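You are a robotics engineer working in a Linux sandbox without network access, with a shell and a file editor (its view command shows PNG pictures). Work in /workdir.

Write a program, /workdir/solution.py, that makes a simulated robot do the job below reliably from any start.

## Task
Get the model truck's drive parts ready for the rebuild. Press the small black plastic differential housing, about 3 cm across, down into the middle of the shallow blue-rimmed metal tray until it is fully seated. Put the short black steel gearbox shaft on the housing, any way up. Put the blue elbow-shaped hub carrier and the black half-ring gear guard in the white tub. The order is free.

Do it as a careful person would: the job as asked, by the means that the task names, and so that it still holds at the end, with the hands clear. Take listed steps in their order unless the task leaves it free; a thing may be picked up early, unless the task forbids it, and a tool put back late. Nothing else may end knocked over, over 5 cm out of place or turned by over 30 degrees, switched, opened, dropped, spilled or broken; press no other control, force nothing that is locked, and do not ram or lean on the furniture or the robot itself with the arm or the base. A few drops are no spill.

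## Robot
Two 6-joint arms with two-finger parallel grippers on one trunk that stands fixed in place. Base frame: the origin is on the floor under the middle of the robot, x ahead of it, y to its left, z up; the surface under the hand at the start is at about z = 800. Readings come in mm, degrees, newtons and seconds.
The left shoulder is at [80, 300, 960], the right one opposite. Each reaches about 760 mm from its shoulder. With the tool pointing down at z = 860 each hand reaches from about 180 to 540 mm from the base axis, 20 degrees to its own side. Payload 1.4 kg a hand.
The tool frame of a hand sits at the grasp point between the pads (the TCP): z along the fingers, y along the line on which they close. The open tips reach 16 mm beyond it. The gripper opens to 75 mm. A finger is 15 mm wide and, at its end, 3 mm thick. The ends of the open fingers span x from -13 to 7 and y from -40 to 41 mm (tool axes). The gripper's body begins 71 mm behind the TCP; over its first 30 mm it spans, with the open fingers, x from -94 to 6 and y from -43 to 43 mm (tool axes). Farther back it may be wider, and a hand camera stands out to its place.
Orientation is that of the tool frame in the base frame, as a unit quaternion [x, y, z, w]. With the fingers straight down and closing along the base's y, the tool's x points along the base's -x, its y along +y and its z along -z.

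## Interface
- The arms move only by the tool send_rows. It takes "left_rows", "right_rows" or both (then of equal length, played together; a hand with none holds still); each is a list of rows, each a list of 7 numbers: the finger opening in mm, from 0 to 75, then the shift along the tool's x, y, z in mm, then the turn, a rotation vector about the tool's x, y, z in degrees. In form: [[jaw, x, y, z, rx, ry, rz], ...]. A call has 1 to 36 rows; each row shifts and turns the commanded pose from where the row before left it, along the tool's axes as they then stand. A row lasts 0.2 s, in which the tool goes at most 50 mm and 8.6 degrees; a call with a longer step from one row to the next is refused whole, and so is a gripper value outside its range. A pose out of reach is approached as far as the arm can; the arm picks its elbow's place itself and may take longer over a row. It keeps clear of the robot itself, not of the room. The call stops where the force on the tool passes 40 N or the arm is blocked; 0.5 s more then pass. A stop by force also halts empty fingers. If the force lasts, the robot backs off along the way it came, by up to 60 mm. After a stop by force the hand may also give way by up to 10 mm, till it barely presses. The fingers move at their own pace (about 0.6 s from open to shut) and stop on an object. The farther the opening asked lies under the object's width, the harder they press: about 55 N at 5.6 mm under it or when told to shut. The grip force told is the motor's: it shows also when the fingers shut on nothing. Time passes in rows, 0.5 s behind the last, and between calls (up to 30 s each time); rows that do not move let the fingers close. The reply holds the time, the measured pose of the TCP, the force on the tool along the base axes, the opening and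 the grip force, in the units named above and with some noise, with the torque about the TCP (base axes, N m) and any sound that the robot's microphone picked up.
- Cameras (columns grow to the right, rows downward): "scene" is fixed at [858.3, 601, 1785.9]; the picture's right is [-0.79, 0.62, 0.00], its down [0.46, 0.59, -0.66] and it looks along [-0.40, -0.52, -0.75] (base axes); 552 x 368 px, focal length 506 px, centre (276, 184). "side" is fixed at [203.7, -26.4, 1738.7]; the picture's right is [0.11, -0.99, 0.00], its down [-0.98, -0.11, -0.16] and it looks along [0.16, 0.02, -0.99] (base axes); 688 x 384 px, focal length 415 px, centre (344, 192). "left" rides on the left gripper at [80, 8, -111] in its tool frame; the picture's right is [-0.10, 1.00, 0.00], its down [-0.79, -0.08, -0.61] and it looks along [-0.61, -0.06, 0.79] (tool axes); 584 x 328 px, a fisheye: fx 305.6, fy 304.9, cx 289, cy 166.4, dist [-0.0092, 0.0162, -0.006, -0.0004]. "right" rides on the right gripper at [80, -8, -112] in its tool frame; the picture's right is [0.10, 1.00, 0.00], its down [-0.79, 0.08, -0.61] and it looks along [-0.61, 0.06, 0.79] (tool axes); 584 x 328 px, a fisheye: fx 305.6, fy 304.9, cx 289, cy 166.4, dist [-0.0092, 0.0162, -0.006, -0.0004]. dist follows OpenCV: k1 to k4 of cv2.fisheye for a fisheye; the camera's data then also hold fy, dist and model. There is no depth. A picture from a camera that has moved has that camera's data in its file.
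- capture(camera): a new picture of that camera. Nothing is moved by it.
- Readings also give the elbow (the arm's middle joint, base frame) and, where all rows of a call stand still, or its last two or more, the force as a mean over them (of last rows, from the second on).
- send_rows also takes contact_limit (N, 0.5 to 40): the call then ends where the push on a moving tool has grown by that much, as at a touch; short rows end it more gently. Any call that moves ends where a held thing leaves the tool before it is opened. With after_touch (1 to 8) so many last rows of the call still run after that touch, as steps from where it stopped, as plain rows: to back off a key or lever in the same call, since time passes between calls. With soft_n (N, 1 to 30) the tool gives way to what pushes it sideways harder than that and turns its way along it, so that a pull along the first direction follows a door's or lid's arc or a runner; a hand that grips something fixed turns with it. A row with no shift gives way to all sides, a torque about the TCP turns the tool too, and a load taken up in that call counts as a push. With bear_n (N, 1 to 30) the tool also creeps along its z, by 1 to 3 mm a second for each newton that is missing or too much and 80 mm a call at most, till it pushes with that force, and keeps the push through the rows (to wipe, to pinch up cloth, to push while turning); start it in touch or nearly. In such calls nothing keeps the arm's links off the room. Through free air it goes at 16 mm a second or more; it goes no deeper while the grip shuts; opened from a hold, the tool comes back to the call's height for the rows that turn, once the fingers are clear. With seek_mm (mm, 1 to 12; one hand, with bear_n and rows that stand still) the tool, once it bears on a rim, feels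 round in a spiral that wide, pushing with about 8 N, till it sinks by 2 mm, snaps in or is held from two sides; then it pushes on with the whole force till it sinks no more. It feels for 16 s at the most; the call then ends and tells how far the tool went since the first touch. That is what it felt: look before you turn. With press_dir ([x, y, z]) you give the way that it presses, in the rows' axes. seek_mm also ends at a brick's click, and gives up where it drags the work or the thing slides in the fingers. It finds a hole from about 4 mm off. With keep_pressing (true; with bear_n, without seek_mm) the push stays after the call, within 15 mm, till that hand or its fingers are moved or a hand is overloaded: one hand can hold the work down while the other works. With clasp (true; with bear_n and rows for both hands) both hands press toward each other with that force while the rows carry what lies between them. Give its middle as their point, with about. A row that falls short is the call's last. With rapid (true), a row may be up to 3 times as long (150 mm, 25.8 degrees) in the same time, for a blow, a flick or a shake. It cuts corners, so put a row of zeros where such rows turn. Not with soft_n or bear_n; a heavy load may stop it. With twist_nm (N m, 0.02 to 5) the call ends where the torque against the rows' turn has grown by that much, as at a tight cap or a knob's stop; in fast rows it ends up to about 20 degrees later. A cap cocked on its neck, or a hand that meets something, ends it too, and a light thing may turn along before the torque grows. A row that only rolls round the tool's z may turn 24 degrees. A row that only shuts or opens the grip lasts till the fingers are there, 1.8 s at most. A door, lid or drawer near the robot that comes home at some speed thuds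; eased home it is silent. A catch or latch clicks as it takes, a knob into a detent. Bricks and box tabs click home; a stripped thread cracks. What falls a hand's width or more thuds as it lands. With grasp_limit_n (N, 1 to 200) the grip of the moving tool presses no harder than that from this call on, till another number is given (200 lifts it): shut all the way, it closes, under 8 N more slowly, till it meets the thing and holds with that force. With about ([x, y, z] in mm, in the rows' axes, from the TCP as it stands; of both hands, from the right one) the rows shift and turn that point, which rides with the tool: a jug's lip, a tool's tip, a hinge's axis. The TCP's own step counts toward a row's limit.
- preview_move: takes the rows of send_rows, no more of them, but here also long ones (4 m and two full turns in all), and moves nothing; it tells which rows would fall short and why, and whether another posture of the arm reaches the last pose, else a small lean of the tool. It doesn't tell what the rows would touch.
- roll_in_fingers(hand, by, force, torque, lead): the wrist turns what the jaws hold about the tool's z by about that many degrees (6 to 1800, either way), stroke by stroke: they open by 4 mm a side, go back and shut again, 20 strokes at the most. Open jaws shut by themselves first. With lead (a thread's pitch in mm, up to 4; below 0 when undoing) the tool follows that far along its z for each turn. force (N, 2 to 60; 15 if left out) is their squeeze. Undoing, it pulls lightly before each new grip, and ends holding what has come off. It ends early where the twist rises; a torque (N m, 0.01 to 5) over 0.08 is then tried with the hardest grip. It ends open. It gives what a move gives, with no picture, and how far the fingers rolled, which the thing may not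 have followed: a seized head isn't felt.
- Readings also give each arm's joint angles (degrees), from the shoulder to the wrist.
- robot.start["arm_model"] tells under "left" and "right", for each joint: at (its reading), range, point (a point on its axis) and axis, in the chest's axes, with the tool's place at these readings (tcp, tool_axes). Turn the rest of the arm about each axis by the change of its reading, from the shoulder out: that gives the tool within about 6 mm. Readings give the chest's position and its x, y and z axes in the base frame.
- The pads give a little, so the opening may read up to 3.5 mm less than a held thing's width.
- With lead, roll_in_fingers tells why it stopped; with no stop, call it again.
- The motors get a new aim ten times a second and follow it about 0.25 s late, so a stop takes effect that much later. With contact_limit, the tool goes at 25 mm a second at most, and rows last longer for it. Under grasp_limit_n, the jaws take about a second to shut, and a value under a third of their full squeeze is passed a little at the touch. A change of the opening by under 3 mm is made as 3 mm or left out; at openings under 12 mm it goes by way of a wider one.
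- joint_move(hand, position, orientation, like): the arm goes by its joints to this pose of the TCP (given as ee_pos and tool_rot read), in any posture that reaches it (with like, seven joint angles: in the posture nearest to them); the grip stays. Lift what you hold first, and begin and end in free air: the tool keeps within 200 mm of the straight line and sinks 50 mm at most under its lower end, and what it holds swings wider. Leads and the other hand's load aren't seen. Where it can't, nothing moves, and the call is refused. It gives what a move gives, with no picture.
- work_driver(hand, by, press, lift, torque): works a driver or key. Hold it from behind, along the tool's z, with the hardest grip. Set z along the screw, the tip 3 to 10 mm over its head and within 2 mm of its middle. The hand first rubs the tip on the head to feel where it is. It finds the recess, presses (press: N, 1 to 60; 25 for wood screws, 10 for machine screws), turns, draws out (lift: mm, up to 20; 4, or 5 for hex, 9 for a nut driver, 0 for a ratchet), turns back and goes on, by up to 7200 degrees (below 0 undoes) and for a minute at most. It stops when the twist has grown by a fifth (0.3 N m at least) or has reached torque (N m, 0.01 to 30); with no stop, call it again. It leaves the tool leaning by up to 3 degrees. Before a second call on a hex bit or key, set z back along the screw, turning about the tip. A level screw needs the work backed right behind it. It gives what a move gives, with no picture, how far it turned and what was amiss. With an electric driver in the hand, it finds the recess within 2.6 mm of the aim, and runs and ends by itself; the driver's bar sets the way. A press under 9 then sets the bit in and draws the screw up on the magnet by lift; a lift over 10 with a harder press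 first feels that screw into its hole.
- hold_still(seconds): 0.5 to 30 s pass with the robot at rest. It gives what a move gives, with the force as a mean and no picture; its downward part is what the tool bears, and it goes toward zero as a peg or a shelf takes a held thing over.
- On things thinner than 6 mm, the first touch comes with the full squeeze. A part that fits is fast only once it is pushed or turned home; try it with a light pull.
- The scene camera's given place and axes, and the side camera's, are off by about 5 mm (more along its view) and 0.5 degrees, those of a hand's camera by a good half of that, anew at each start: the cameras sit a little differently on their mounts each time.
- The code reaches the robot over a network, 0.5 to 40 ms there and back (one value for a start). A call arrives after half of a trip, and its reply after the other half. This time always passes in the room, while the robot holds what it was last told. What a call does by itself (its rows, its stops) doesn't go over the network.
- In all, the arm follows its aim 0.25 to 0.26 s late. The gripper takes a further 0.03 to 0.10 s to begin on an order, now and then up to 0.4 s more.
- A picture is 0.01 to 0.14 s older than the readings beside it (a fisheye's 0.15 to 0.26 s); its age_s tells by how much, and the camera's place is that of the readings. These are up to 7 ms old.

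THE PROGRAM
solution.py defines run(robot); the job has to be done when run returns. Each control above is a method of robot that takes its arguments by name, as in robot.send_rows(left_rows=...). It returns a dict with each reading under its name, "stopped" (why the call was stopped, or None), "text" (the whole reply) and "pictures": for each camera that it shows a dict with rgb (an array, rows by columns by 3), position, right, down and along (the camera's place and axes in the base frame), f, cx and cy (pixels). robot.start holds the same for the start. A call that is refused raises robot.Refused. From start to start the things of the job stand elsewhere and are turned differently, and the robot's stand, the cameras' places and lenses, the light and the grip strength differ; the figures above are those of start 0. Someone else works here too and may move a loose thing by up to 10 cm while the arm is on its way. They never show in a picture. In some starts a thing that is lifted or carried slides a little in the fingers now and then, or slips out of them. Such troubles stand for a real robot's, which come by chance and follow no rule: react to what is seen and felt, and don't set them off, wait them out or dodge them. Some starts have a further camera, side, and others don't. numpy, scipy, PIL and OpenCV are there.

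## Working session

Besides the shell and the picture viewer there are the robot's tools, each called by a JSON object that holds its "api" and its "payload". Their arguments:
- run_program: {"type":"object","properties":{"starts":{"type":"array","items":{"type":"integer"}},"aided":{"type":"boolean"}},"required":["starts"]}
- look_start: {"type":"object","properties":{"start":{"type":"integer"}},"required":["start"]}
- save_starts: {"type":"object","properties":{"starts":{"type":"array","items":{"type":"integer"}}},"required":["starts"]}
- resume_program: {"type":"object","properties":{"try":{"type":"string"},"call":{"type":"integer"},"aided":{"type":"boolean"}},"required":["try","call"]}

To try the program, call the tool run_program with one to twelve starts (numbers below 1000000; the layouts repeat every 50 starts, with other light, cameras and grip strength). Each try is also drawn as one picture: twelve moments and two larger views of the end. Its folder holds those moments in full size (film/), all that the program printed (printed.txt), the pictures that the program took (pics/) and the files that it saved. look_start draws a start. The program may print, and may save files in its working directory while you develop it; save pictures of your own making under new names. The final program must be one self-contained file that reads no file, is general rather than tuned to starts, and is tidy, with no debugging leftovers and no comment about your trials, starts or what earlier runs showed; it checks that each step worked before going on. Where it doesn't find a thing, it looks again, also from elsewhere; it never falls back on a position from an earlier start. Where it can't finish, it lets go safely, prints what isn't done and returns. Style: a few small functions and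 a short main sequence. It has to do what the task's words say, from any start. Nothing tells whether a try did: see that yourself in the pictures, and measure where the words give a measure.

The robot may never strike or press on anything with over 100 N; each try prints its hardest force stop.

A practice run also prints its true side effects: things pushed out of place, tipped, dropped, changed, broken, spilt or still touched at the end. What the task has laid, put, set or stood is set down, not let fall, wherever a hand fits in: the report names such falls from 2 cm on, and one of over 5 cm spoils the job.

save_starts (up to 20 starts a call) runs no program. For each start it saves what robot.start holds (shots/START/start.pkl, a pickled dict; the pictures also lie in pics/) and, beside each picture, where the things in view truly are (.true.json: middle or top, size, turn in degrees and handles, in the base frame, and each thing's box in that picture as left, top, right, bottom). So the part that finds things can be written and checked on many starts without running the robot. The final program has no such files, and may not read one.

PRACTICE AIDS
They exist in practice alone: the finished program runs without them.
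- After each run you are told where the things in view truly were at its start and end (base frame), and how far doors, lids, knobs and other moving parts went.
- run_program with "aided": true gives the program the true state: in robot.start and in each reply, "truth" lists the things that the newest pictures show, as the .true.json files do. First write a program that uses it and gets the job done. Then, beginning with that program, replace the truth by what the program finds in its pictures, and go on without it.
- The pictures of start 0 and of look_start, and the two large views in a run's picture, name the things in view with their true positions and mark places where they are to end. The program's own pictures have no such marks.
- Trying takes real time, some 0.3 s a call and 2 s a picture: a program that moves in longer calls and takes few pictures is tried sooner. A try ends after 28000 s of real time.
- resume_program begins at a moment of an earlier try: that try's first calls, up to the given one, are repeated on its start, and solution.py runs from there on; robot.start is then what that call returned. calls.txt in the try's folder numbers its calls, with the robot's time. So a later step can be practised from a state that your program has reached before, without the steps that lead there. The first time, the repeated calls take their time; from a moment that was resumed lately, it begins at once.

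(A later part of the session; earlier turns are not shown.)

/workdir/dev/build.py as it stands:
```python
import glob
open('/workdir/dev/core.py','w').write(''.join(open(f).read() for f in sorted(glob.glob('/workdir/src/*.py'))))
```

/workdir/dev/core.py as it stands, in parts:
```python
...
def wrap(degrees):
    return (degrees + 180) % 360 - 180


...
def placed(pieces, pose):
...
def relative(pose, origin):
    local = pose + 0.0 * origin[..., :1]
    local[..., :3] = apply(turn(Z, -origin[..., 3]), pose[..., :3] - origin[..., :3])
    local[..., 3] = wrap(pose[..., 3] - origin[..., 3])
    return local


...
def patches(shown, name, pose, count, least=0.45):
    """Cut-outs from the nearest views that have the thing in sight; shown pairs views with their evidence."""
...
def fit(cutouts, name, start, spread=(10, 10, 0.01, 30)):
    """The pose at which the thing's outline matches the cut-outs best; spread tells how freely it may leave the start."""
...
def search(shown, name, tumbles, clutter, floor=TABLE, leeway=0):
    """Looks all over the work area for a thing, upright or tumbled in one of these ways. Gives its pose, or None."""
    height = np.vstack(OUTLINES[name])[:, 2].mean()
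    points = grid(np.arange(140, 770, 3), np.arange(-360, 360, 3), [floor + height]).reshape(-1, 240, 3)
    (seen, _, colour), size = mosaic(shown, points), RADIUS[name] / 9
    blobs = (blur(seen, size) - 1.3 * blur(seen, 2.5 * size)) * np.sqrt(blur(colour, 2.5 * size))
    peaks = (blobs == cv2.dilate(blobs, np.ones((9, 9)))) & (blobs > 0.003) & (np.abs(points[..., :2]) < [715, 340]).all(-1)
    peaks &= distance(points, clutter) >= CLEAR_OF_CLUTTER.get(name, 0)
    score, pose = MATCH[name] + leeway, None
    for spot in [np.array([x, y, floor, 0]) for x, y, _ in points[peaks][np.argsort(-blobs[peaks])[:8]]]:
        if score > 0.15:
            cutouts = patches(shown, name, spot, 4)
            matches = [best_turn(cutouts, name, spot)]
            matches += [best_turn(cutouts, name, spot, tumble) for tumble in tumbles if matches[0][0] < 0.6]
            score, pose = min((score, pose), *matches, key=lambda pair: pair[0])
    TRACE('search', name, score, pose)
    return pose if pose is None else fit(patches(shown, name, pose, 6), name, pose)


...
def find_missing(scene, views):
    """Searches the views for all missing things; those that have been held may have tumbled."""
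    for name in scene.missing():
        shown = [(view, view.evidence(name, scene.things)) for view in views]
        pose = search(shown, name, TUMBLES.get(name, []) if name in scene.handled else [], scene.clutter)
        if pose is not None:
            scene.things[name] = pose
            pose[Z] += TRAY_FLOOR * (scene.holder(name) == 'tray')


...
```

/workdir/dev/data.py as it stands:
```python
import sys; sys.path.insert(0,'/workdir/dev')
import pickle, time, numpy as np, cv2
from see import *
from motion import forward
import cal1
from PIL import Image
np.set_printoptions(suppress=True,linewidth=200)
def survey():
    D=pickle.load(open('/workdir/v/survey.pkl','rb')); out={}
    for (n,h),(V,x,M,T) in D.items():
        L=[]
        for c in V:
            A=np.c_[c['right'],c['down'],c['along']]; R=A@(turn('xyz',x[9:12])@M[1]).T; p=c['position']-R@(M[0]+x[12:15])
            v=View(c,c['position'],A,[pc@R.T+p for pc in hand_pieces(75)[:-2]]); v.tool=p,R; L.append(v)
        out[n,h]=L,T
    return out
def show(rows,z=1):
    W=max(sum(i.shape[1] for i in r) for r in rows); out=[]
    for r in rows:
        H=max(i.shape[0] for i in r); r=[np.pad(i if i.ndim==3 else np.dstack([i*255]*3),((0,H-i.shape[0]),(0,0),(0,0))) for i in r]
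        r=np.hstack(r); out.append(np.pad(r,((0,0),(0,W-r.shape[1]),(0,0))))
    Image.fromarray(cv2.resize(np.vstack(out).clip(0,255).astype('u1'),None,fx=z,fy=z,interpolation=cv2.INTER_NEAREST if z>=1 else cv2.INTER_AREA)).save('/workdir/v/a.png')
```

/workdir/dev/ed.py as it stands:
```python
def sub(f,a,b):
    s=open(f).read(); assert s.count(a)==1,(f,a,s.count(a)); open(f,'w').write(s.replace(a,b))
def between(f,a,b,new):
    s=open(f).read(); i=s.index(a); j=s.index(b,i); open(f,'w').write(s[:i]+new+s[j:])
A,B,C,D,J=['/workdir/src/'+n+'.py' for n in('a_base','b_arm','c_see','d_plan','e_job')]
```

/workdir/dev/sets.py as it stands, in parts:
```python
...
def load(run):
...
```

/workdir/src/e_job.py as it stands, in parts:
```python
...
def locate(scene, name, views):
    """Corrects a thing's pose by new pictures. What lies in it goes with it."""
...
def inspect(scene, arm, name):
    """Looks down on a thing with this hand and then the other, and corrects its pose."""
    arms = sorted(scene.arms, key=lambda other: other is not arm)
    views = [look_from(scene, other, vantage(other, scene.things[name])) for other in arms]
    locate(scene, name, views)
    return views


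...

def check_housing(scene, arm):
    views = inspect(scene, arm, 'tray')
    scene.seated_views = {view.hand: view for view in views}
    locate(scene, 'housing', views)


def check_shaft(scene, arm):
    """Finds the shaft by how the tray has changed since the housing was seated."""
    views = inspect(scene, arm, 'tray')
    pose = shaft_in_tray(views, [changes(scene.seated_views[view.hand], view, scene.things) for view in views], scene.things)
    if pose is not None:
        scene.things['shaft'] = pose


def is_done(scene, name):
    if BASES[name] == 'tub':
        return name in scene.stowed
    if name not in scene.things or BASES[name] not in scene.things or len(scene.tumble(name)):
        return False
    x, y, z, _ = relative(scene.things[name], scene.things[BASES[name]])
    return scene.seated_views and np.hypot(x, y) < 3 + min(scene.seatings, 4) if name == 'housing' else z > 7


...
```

```bash
cd /workdir && cat > dev/hous3.py <<'E'
"""error of the seated housing's pose relative to the tray: as placed (start) and as seen (refit), in the housing's axes"""
import sys; sys.path.insert(0,'/workdir/dev')
from rep import *
import glob
rows=[];sh=[]
for d in sorted(sum([glob.glob(f'/workdir/runs/{a}*') for a in sys.argv[1:]],[])):
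    L=pickle.load(open(d+'/log.pkl','rb')); wait=False; last=None
    for n,k,rep in L:
        if n!='note': continue
        if k['kind']=='released' and k['name']=='housing': wait=True
        if k['kind']=='refit' and k['name']=='housing' and wait:
            wait=False; T=k['truth']
            if 'tray' not in k['things'] or T['housing'][4]>5: continue
            true=relative(T['housing'][:4],T['tray'][:4])
            if np.hypot(*true[:2])>10: continue
            e=[relative(relative(p[:4],k['things']['tray']),true)[[0,1,3]] for p in (k['start'],k['pose'])]
            last=np.r_[e[0],e[1],relative(np.zeros(4),true)[:2]]
            rows.append(last)
        if k['kind']=='released' and k['name']=='shaft' and last is not None:
            T=k['truth']; r=relative(T['shaft'][:4],T['housing'][:4])
            if np.hypot(*r[:2])<40: sh.append(np.r_[r[:3],last]); last=None
rows=np.array(rows); sh=np.array(sh); np.set_printoptions(precision=2,suppress=True,linewidth=200)
print(len(rows),'placed(long,lat,yaw) seen(long,lat,yaw) traymiddle(long,lat)\nmean',rows.mean(0),'\nsd  ',rows.std(0))
print('corr lat',np.corrcoef(rows[:,[1,4,7]].T)); print('corr long',np.corrcoef(rows[:,[0,3,6]].T))
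for w in (0,.25,.5,.75,1): m=w*rows[:,:2]+(1-w)*rows[:,3:5]; print(w,m.mean(0),m.std(0),np.abs(m-m.mean(0)).max(0))
ok=np.abs(sh[:,1])<8; print(len(sh),'shaft',sh[ok,:2].mean(0),sh[ok,:2].std(0)); print(sh[~ok]); print(np.corrcoef(sh[ok][:,[1,4,7,10]].T)[0],np.corrcoef(sh[ok][:,[0,3,6,9]].T)[0])
E
python dev/hous3.py 035 037 046 053 057 058 059 060 061
```

```text
73 placed(long,lat,yaw) seen(long,lat,yaw) traymiddle(long,lat)
mean [ 0.2   0.27 -1.35  0.17  0.5   2.18 -0.18  0.45] 
sd   [2.04 1.   2.42 1.47 0.91 1.94 2.27 1.3 ]
corr lat [[1.   0.05 0.64]
 [0.05 1.   0.17]
 [0.64 0.17 1.  ]]
corr long [[1.   0.23 0.7 ]
 [0.23 1.   0.5 ]
 [0.7  0.5  1.  ]]
0 [0.17 0.5 ] [1.47 0.91] [3.14 1.76]
0.25 [0.18 0.45] [1.32 0.74] [2.96 1.61]
0.5 [0.19 0.39] [1.39 0.69] [3.56 1.69]
0.75 [0.19 0.33] [1.65 0.79] [5.89 2.73]
1 [0.2  0.27] [2.04 1.  ] [8.23 4.17]
59 shaft [3.95 0.2 ] [1.61 1.31]
[[ -0.67  27.84 -11.     1.14   0.76  -0.51   0.44   2.02   1.39  -0.17   1.99]]
[1.   0.01 0.62 0.07] [1.   0.16 0.32 0.21]
```

```bash
cd /workdir && cat >> dev/hous3.py <<'E'
for c in (1,1.5,2,3):
  for w in (.4,.5): m=rows[:,3:6]+w*np.clip(rows[:,:3]-rows[:,3:6],-c,c); print(c,w,m.mean(0),m.std(0),np.abs(m).max(0))
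print('true offsets',np.sort(np.hypot(*rows[:,6:8].T))[-14:])
E
python dev/hous3.py 035 037 046 053 057 058 059 060 061 | tail -9; python - <<'E'
import re,glob,numpy as np
# final offsets of the housing from the tray's middle in normal runs
o=[]
for d in sorted(sum([glob.glob(f'/workdir/runs/{a}*') for a in ('035','037','046','053','058','061')],[])):
    l=[x for x in open(d+'/trace.txt') if 'released housing' in x]
    if l: v=[float(x) for x in re.search(r'\[(.*?)\]',l[-1])[1].split()]; o.append(np.hypot(*v[:2]))
print(len(o),np.round(np.sort(o),1))
E
```

```text
1 0.4 [0.2  0.44 1.89] [1.33 0.74 1.81] [3.04 1.93 6.  ]
1 0.5 [0.21 0.43 1.82] [1.31 0.71 1.78] [2.97 1.84 5.9 ]
1.5 0.4 [0.21 0.42 1.76] [1.3  0.7  1.75] [3.04 1.93 5.8 ]
1.5 0.5 [0.22 0.4  1.65] [1.28 0.67 1.71] [2.97 1.84 5.65]
2 0.4 [0.22 0.4  1.62] [1.28 0.69 1.7 ] [3.04 1.93 5.6 ]
2 0.5 [0.23 0.38 1.48] [1.27 0.67 1.65] [3.05 1.84 5.4 ]
3 0.4 [0.24 0.4  1.38] [1.28 0.69 1.6 ] [3.12 1.93 5.2 ]
3 0.5 [0.25 0.37 1.17] [1.29 0.68 1.56] [3.39 1.84 4.9 ]
true offsets [3.16 3.16 3.16 3.61 3.61 3.61 4.   4.12 4.24 5.   5.1  5.1  6.71 7.  ]
58 [0.  0.  0.  0.  0.  0.9 0.9 0.9 1.  1.  1.  1.  1.  1.  1.  1.4 1.4 1.4
 1.4 1.5 1.5 2.  2.  2.  2.  2.  2.  2.  2.2 2.2 2.2 2.2 2.3 2.3 2.3 2.3
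 2.8 2.8 2.8 2.8 2.9 3.  3.  3.  3.  3.1 3.2 3.2 3.2 3.2 3.6 3.6 3.6 4.
 4.1 4.3 5.  5.1]
```

```bash
cd /workdir && cat >> dev/hous3.py <<'E'
true=np.hypot(*rows[:,6:8].T)
for name,m in (('seen',rows[:,3:5]),('avg',rows[:,3:5]+.5*np.clip(rows[:,:2]-rows[:,3:5],-1.5,1.5))):
    est=np.hypot(*(m-rows[:,6:8]).T)
    for t in (4,3.5,3,2.5): print(name,t,'reseat',(est>=t).sum(),'accepted worst',np.sort(true[est<t])[-5:],'rejected',np.sort(true[est>=t]))
E
python dev/hous3.py 035 037 046 053 057 058 059 060 061 | tail -8
```

```text
seen 4 reseat 5 accepted worst [4.   4.12 4.24 5.   5.1 ] rejected [3.16 3.61 5.1  6.71 7.  ]
seen 3.5 reseat 9 accepted worst [3.61 3.61 4.   4.12 4.24] rejected [2.24 3.16 3.16 3.61 5.   5.1  5.1  6.71 7.  ]
seen 3 reseat 15 accepted worst [3.16 3.61 4.   4.12 4.24] rejected [1.41 2.   2.   2.24 2.24 3.   3.16 3.16 3.61 3.61 5.   5.1  5.1  6.71 7.  ]
seen 2.5 reseat 23 accepted worst [3.16 3.61 4.   4.12 4.24] rejected [1.   1.41 1.41 2.   2.   2.   2.   2.24 2.24 2.24 2.24 2.83 3.   3.16 3.16 3.16 3.61 3.61 5.   5.1  5.1  6.71 7.  ]
avg 4 reseat 1 accepted worst [4.24 5.   5.1  5.1  6.71] rejected [7.]
avg 3.5 reseat 5 accepted worst [3.61 4.   4.12 4.24 5.1 ] rejected [3.61 5.   5.1  6.71 7.  ]
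avg 3 reseat 6 accepted worst [3.61 4.   4.12 4.24 5.1 ] rejected [3.16 3.61 5.   5.1  6.71 7.  ]
avg 2.5 reseat 16 accepted worst [3.16 3.61 3.61 4.   4.24] rejected [2.   2.   2.24 2.83 3.   3.16 3.16 3.16 3.16 3.61 4.12 5.   5.1  5.1  6.71 7.  ]
```

```bash
cd /workdir && python - <<'E'
import sys; sys.path.insert(0,'dev')
from ed import *
between(J,"def check_housing(scene, arm):","def check_shaft",'''def check_housing(scene, arm):
    """Finds the seated housing; a small difference between where it was put and where it is seen is split."""
    views, as_put = inspect(scene, arm, 'tray'), scene.things['housing']
    scene.seated_views = {view.hand: view for view in views}
    locate(scene, 'housing', views)
    scene.things['housing'] += np.clip(as_put - scene.things['housing'], -1.5, 1.5) / 2


''')
sub(J,"np.hypot(x, y) < 3 + min(scene.seatings, 4)","np.hypot(x, y) < 2 + min(scene.seatings, 5)")
E
grep -n "as_put" -B3 -A5 src/e_job.py | head -20; sed -n 1,400p runs/061_start83/trace.txt | sed -e 's/  */ /g' | grep -v " land \|refit tub" | cut -c1-150 | head -64
```

```text
294-
295-def check_housing(scene, arm):
296-    """Finds the seated housing; a small difference between where it was put and where it is seen is split."""
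297:    views, as_put = inspect(scene, arm, 'tray'), scene.things['housing']
298-    scene.seated_views = {view.hand: view for view in views}
299-    locate(scene, 'housing', views)
300:    scene.things['housing'] += np.clip(as_put - scene.things['housing'], -1.5, 1.5) / 2
301-
302-
303-def check_shaft(scene, arm):
304-    """Finds the shaft by how the tray has changed since the housing was seated."""
305-    views = inspect(scene, arm, 'tray')
c50 p23 survey tub [ 1. -0.6] tray [ 0.1 -0.1] carrier [-0.8 0.1] guard [-0. 0.] housing [-0.3 -0.2] shaft [-0.1 -1.1]
c50 p23 PLAN guard 10.5 left [ 14.3 11.3 13. 150. 4. ] 40 None [400. -40. 800. 150.]
c54 p24 refit guard s 0.14 err [-1.4 1.3 0.1 -0.1] tilt 0
c56 p25 refit guard s 0.14 err [-2. 1.3 0.3 -0.3] tilt 0
c60 p25 gripped b47 5.0 [ 0. -0.5] [-0.3 -0.1 -0.3 10.9] tilt 1
c61 p25 lifted 5.0 [-0.9 0. -1.1 11.1] tilt 1
c61 p25 PLAN guard 9.0 left [ 14.3 11.3 12.5 150. 5. ] 40 None [400. -40. 800. 150.]
c69 p25 placed b97 5.0 [-1.2 0.6 -4. 11.1] tilt 1
c71 p25 released guard rel [148.7 168.9 0. 36. ] tilt 0.0
c71 p25 PLAN guard 4.7 right [-15.1 -5.7 13. 270. 4. ] 40 tub [ 6. 18. 6. 120.]
c75 p26 refit guard s 0.15 err [0. 2.5 0.1 0. ] tilt 0
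c77 p27 refit guard s 1.30 err [ 75.1 -40.1 -1.1 9.5] tilt 0
the guard is not where it was
c83 p29 in tub guard 0.0
c87 p31 search guard 0.10 [329.2 4.8 800. 157.1] err [1.2 0.8 0. 2.1] tilt 0
c94 p33 search guard 0.08 [328.8 3.2 800. 156. 4. 4.7] err [ 0.8 -0.8 0. 1. ] tilt 0
c94 p33 PLAN guard 17.5 right [ 1.5 -3.3 8.6 345. 46.7] 10 None [360. -40. 800. 90.]
c100 p34 refit guard s 0.16 err [ 0.8 -0.7 0.2 -0.7] tilt 0
c102 p35 refit guard s 0.22 err [ 1.4 -1.3 0.4 -1.1] tilt 0
c105 p35 gripped b78 27.0 [-0.5 -1.6] [ 2.5 -8.9 -0.4 -0.4] tilt 0
right arm: the guard has shifted in the fingers
c106 p35 PLAN guard 15.9 right [ 1. -3.2 7. -15. 46.7] 10 None [360. -40. 800. 90.]
c114 p35 placed b81 23.0 [ 1.9 -9. -6.2 -4.9] tilt 0
c116 p35 released guard rel [168.6 196.4 0. -41. ] tilt 0.0
c122 p37 in tub guard 0.0
c126 p39 search guard 0.09 [369.9 -41.4 800. 86.3] err [ 1.9 -0.4 0. 1.3] tilt 0
c131 p41 search guard 0.08 [369.1 -42. 800. 445.9 2. 4. ] err [ 1.1 -1. 0. 0.9] tilt 0
c131 p41 PLAN guard 11.2 right [-3.1 1.5 8.1 15. 39.3] 34 tub [ 6. 0. 19. 0.]
c135 p42 refit guard s 0.13 err [-0.5 -0. 0. -0.9] tilt 0
c137 p43 refit guard s 0.14 err [-0.4 -1.7 0.5 -0.3] tilt 0
c140 p43 gripped b97 20.5 [-0.5 -0.8] [ 9.9 -7. -0.5 -44. ] tilt 2
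 ! 141 stopped in row 3 (right hand): the held thing left the tool; the commanded pose is now the measured one stopped in row 3 (right hand): the held
right arm: the guard has slipped out
c148 p45 in tub guard 0.0
c152 p47 search guard 0.08 [388.1 -9.3 800. 709.7] err [1.1 0.7 0. 0.7] tilt 0
c157 p49 search guard 0.07 [386.9 -10.3 800. 349.6 -6.2 -0.6] err [-0.1 -0.3 0. 0.6] tilt 0
c157 p49 PLAN guard 10.5 right [ 0.4 -0.8 8.4 0. 41.5] 40 tub [18. 0. 19. 0.]
c160 p50 refit guard s 0.14 err [-1.5 -0.4 0.2 -0.8] tilt 0
c162 p51 refit guard s 0.14 err [-0.8 -0.6 0.3 -0.5] tilt 0
c165 p51 gripped b93 33.1 [0. 0.5] [ 0.9 -0.6 -0.3 1.1] tilt 0
c166 p51 lifted 33.1 [ 0.8 -0.9 -1. 1. ] tilt 1
c166 p51 PLAN guard 8.5 right [ 0.4 -0.8 8.9 0. 41.5] 40 tub [18. 0. 19. 0.]
c173 p53 placed b32 33.1 [ 1. -1.8 1.9 1. ] tilt 1
c176 p53 released guard rel [ -9.4 -12.9 4. -124. ] tilt 0.0
c182 p55 in tub guard 2767.433
c182 p55 PLAN carrier 10.8 right [ -7. 13. 8. 270. 24.] 34 tub [ 6. 6. 25. 100.]
c186 p56 refit carrier s 0.15 err [-2. 0.1 -0.1 1.2] tilt 0
c188 p57 refit carrier s 0.14 err [-2.2 0.5 -0.4 0.4] tilt 0
c191 p57 gripped b56 25.6 [-0.9 -1.4] [-0.6 -2.7 0.4 -2. ] tilt 0
c192 p57 lifted 25.6 [-0.7 -1.7 -1.4 -2.1] tilt 1
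c192 p57 PLAN carrier 10.5 right [ -7. 13.9 6.6 -90. 25.6] 34 tub [ 6. 6. 25. 100.]
c199 p59 placed b35 25.6 [ 0.2 -1.1 2.4 -1.4] tilt 1
c202 p59 released carrier rel [ 3.5 -8.7 23. -10. ] tilt 0.0
c208 p61 in tub carrier 2247.1758
c208 p61 PLAN housing 7.1 left [ 4. 1.5 4.5 0. 14.3] 40 tray [ 0. 0. 2. 200.]
c212 p62 refit housing s 0.13 err [-0.6 -0.1 -0.1 0.7] tilt 0
c214 p63 refit housing s 0.14 err [-0.8 0. -0.4 0.8] tilt 0
c216 p64 refit housing s 0.14 err [-0.5 0.1 -0.2 1. ] tilt 0
c218 p65 refit housing s 0.16 err [-0.7 0. 0. 1.1] tilt 0
c220 p65 gripped b110 14.8 [0.4 1.4] [-1.1 -1.2 -0. 2.4] tilt 1
c221 p65 lifted 14.0 [-0.3 0.4 -6.6 0.3] tilt 15
c221 p65 PLAN housing 6.0 left [ 4.4 1.5 5.9 0. 14.8] 40 tray [ 0. 0. 2. 200.]
c224 p66 refit tray s 0.12 err [-0.7 -0.1 -0.3 0.2] tilt 0
c226 p67 refit tray s 0.12 err [ 0.3 -0.4 -0.8 0.3] tilt 0
```

```bash
cd /workdir && python - <<'E'
import sys; sys.path.insert(0,'dev')
from ed import *
sub(C,"""    return pose if pose is None else fit(patches(shown, name, pose, 6), name, pose)
""","""    if pose is not None:
        pose = fit(patches(shown, name, pose, 6), name, pose)
        return pose if (np.abs(wrap(pose[4:])) > 12).any() else pose[:4]
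""")
E
python dev/build.py; grep -h "search \(guard\|carrier\)" runs/05[3-9]*/trace.txt runs/06*/trace.txt | sed -e 's/  */ /g' | grep -v None | awk '{print}' | python -c "
import sys,re
for l in sys.stdin:
    v=[float(x) for x in re.search(r'\[(.*?)\]',l)[1].split()]
    t=re.search(r'tilt (\d+)',l)
    if len(v)>4 and max(abs(v[4]),abs(v[5]))<40: print(l.split()[3],v[4:],t and t[1])
"; sed -n 1,400p runs/061_start77/trace.txt | sed -e 's/  */ /g' | grep -v "refit tub" | cut -c1-150 | sed -n 26,75p
```

```text
guard [2.9, -13.5] 0
guard [-7.1, -6.1] 0
guard [4.0, 4.7] 0
guard [2.0, 4.0] 0
guard [-6.2, -0.6] 0
c92 p29 released guard rel [ 19.5 16.6 4. -22. ] tilt 0.0
c98 p31 in tub guard 2483.8452
c98 p31 PLAN carrier 8.1 right [ -7. 13. 8. 270. 24.] 27 tub [ 6. 6. 18. 80.]
c101 p32 refit carrier s 0.14 err [-0.2 1.6 -0.1 0. ] tilt 0
c103 p33 refit carrier s 0.14 err [ 0. 1.9 -0.4 0.3] tilt 0
c105 p33 land [-0.4 -0. -0. ]
c106 p33 gripped b100 25.4 [-0.4 -1. ] [-1. -1.6 0.4 -0.5] tilt 0
c107 p33 lifted 25.4 [-2. -1.1 -0. -0.3] tilt 1
c107 p33 PLAN carrier 8.0 right [ -7. 13.4 7. -90. 25.4] 27 tub [ 6. 6. 18. 80.]
c114 p35 land [ 0.7 -0.8 1.1]
c114 p35 placed b34 25.4 [-1.9 -0.7 3.9 -0.1] tilt 1
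c117 p35 released carrier rel [ -5.1 -2.4 4. 157. ] tilt 51.0
c123 p37 in tub carrier 2089.3774
c123 p37 PLAN housing 9.1 left [ 4. 1.5 4.5 0. 14.3] 45 tray [ 0. 0. 2. 140.]
c127 p38 refit housing s 0.14 err [ 0.1 1.3 -0.3 0.4] tilt 0
c129 p39 refit housing s 0.13 err [ 0. 0.5 -1. 0. ] tilt 0
c131 p40 refit housing s 0.14 err [-0.1 0. -1. -0.1] tilt 0
c133 p41 refit housing s 0.13 err [ 0. 0.4 -0.8 -0.1] tilt 0
c134 p41 land [ 1.1 -0.3 1.2]
c135 p41 gripped b62 13.4 [0.1 3.7] [ 0.1 1. -1.2 0.2] tilt 11
missed the housing
c142 p43 search housing 0.10 [483.1 19.7 800. 260.2] err [-0.9 -0.3 0. 0.2] tilt 0
c147 p45 search housing 0.08 [483.6 19.4 800. 619.8] err [-0.4 -0.6 -0. -0.2] tilt 0
c147 p45 PLAN housing 10.9 right [ 0. 1.5 4.5 180. 14.3] 40 tray [ 0. 0. 2. 60.]
c152 p46 refit housing s 0.13 err [-1.5 -0.5 0.1 0. ] tilt 0
c154 p47 refit housing s 0.16 err [-1.7 -1. 0.1 -0.3] tilt 0
c156 p48 refit housing s 0.18 err [-1.6 -1.3 0.2 -0.4] tilt 0
c158 p49 refit housing s 0.26 err [-1.7 -1.7 0.2 -0.6] tilt 0
c159 p49 land [0.8 1.7 1.8]
c160 p49 gripped b65 14.2 [1.8 0.9] [ 2.6 -1.6 -0.2 2.5] tilt 0
c161 p49 lifted 14.2 [ 2.2 -1.1 -0.7 2.5] tilt 1
c161 p49 PLAN housing 8.5 right [ -1.8 1.5 5.4 -180. 14.3] 40 tray [ 0. 0. 2. 50.]
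c164 p50 refit tray s 0.12 err [-0.6 -0.5 -0.5 1.6] tilt 0
c166 p51 refit tray s 0.12 err [ 0.5 0.5 -1. 0.8] tilt 0
c168 p52 refit tray s 0.12 err [ 1.3 1.2 -1.5 0.4] tilt 0
c170 p53 refit tray s 0.12 err [ 1.7 1.7 -1.9 -0.4] tilt 0
c171 p53 land [2.6 0. 3.3]
c173 p53 land [ 1.7 0.8 -1.4]
c175 p53 land [-0.1 1.3 5.1]
c176 p53 land [1.1 0.9 2.1]
c178 p53 land [-0.5 0.3 -1.6]
c178 p53 placed b24 14.0 [1.5 0.2 1.5 2.3] tilt 1
c180 p53 pressed 7 [-0.1, -0.2, 7.4]
c183 p53 released housing rel [-4.8 -4.7 2. 52. ] tilt 0.0
c189 p55 refit tray s 0.13 err [ 0.7 0.4 -1.8 0.2] tilt 0
c189 p55 refit housing s 0.30 err [-1.3 -0.4 -1.9 5. ] tilt 0
c189 p55 PLAN housing 18.2 right [ 0. 1.5 4.5 180. 14.3] 45 tray [ 0. 0. 2. 30.]
c193 p56 refit tray s 0.12 err [ 0.4 2.1 -1.8 0.1] tilt 0
c195 p57 refit tray s 0.12 err [ 0.8 2.1 -2. -0.3] tilt 0
c197 p58 refit tray s 0.12 err [ 1. 2.2 -2.1 -0.3] tilt 0
```

```bash
cd /workdir && sed -i 's/np.abs(wrap(pose\[4:\])) > 12/np.abs(wrap(pose[4:])) > 15/' src/c_see.py && python dev/build.py && rm -rf v/src_062 && cp -r src v/src_062
```

```text
(no output)
```

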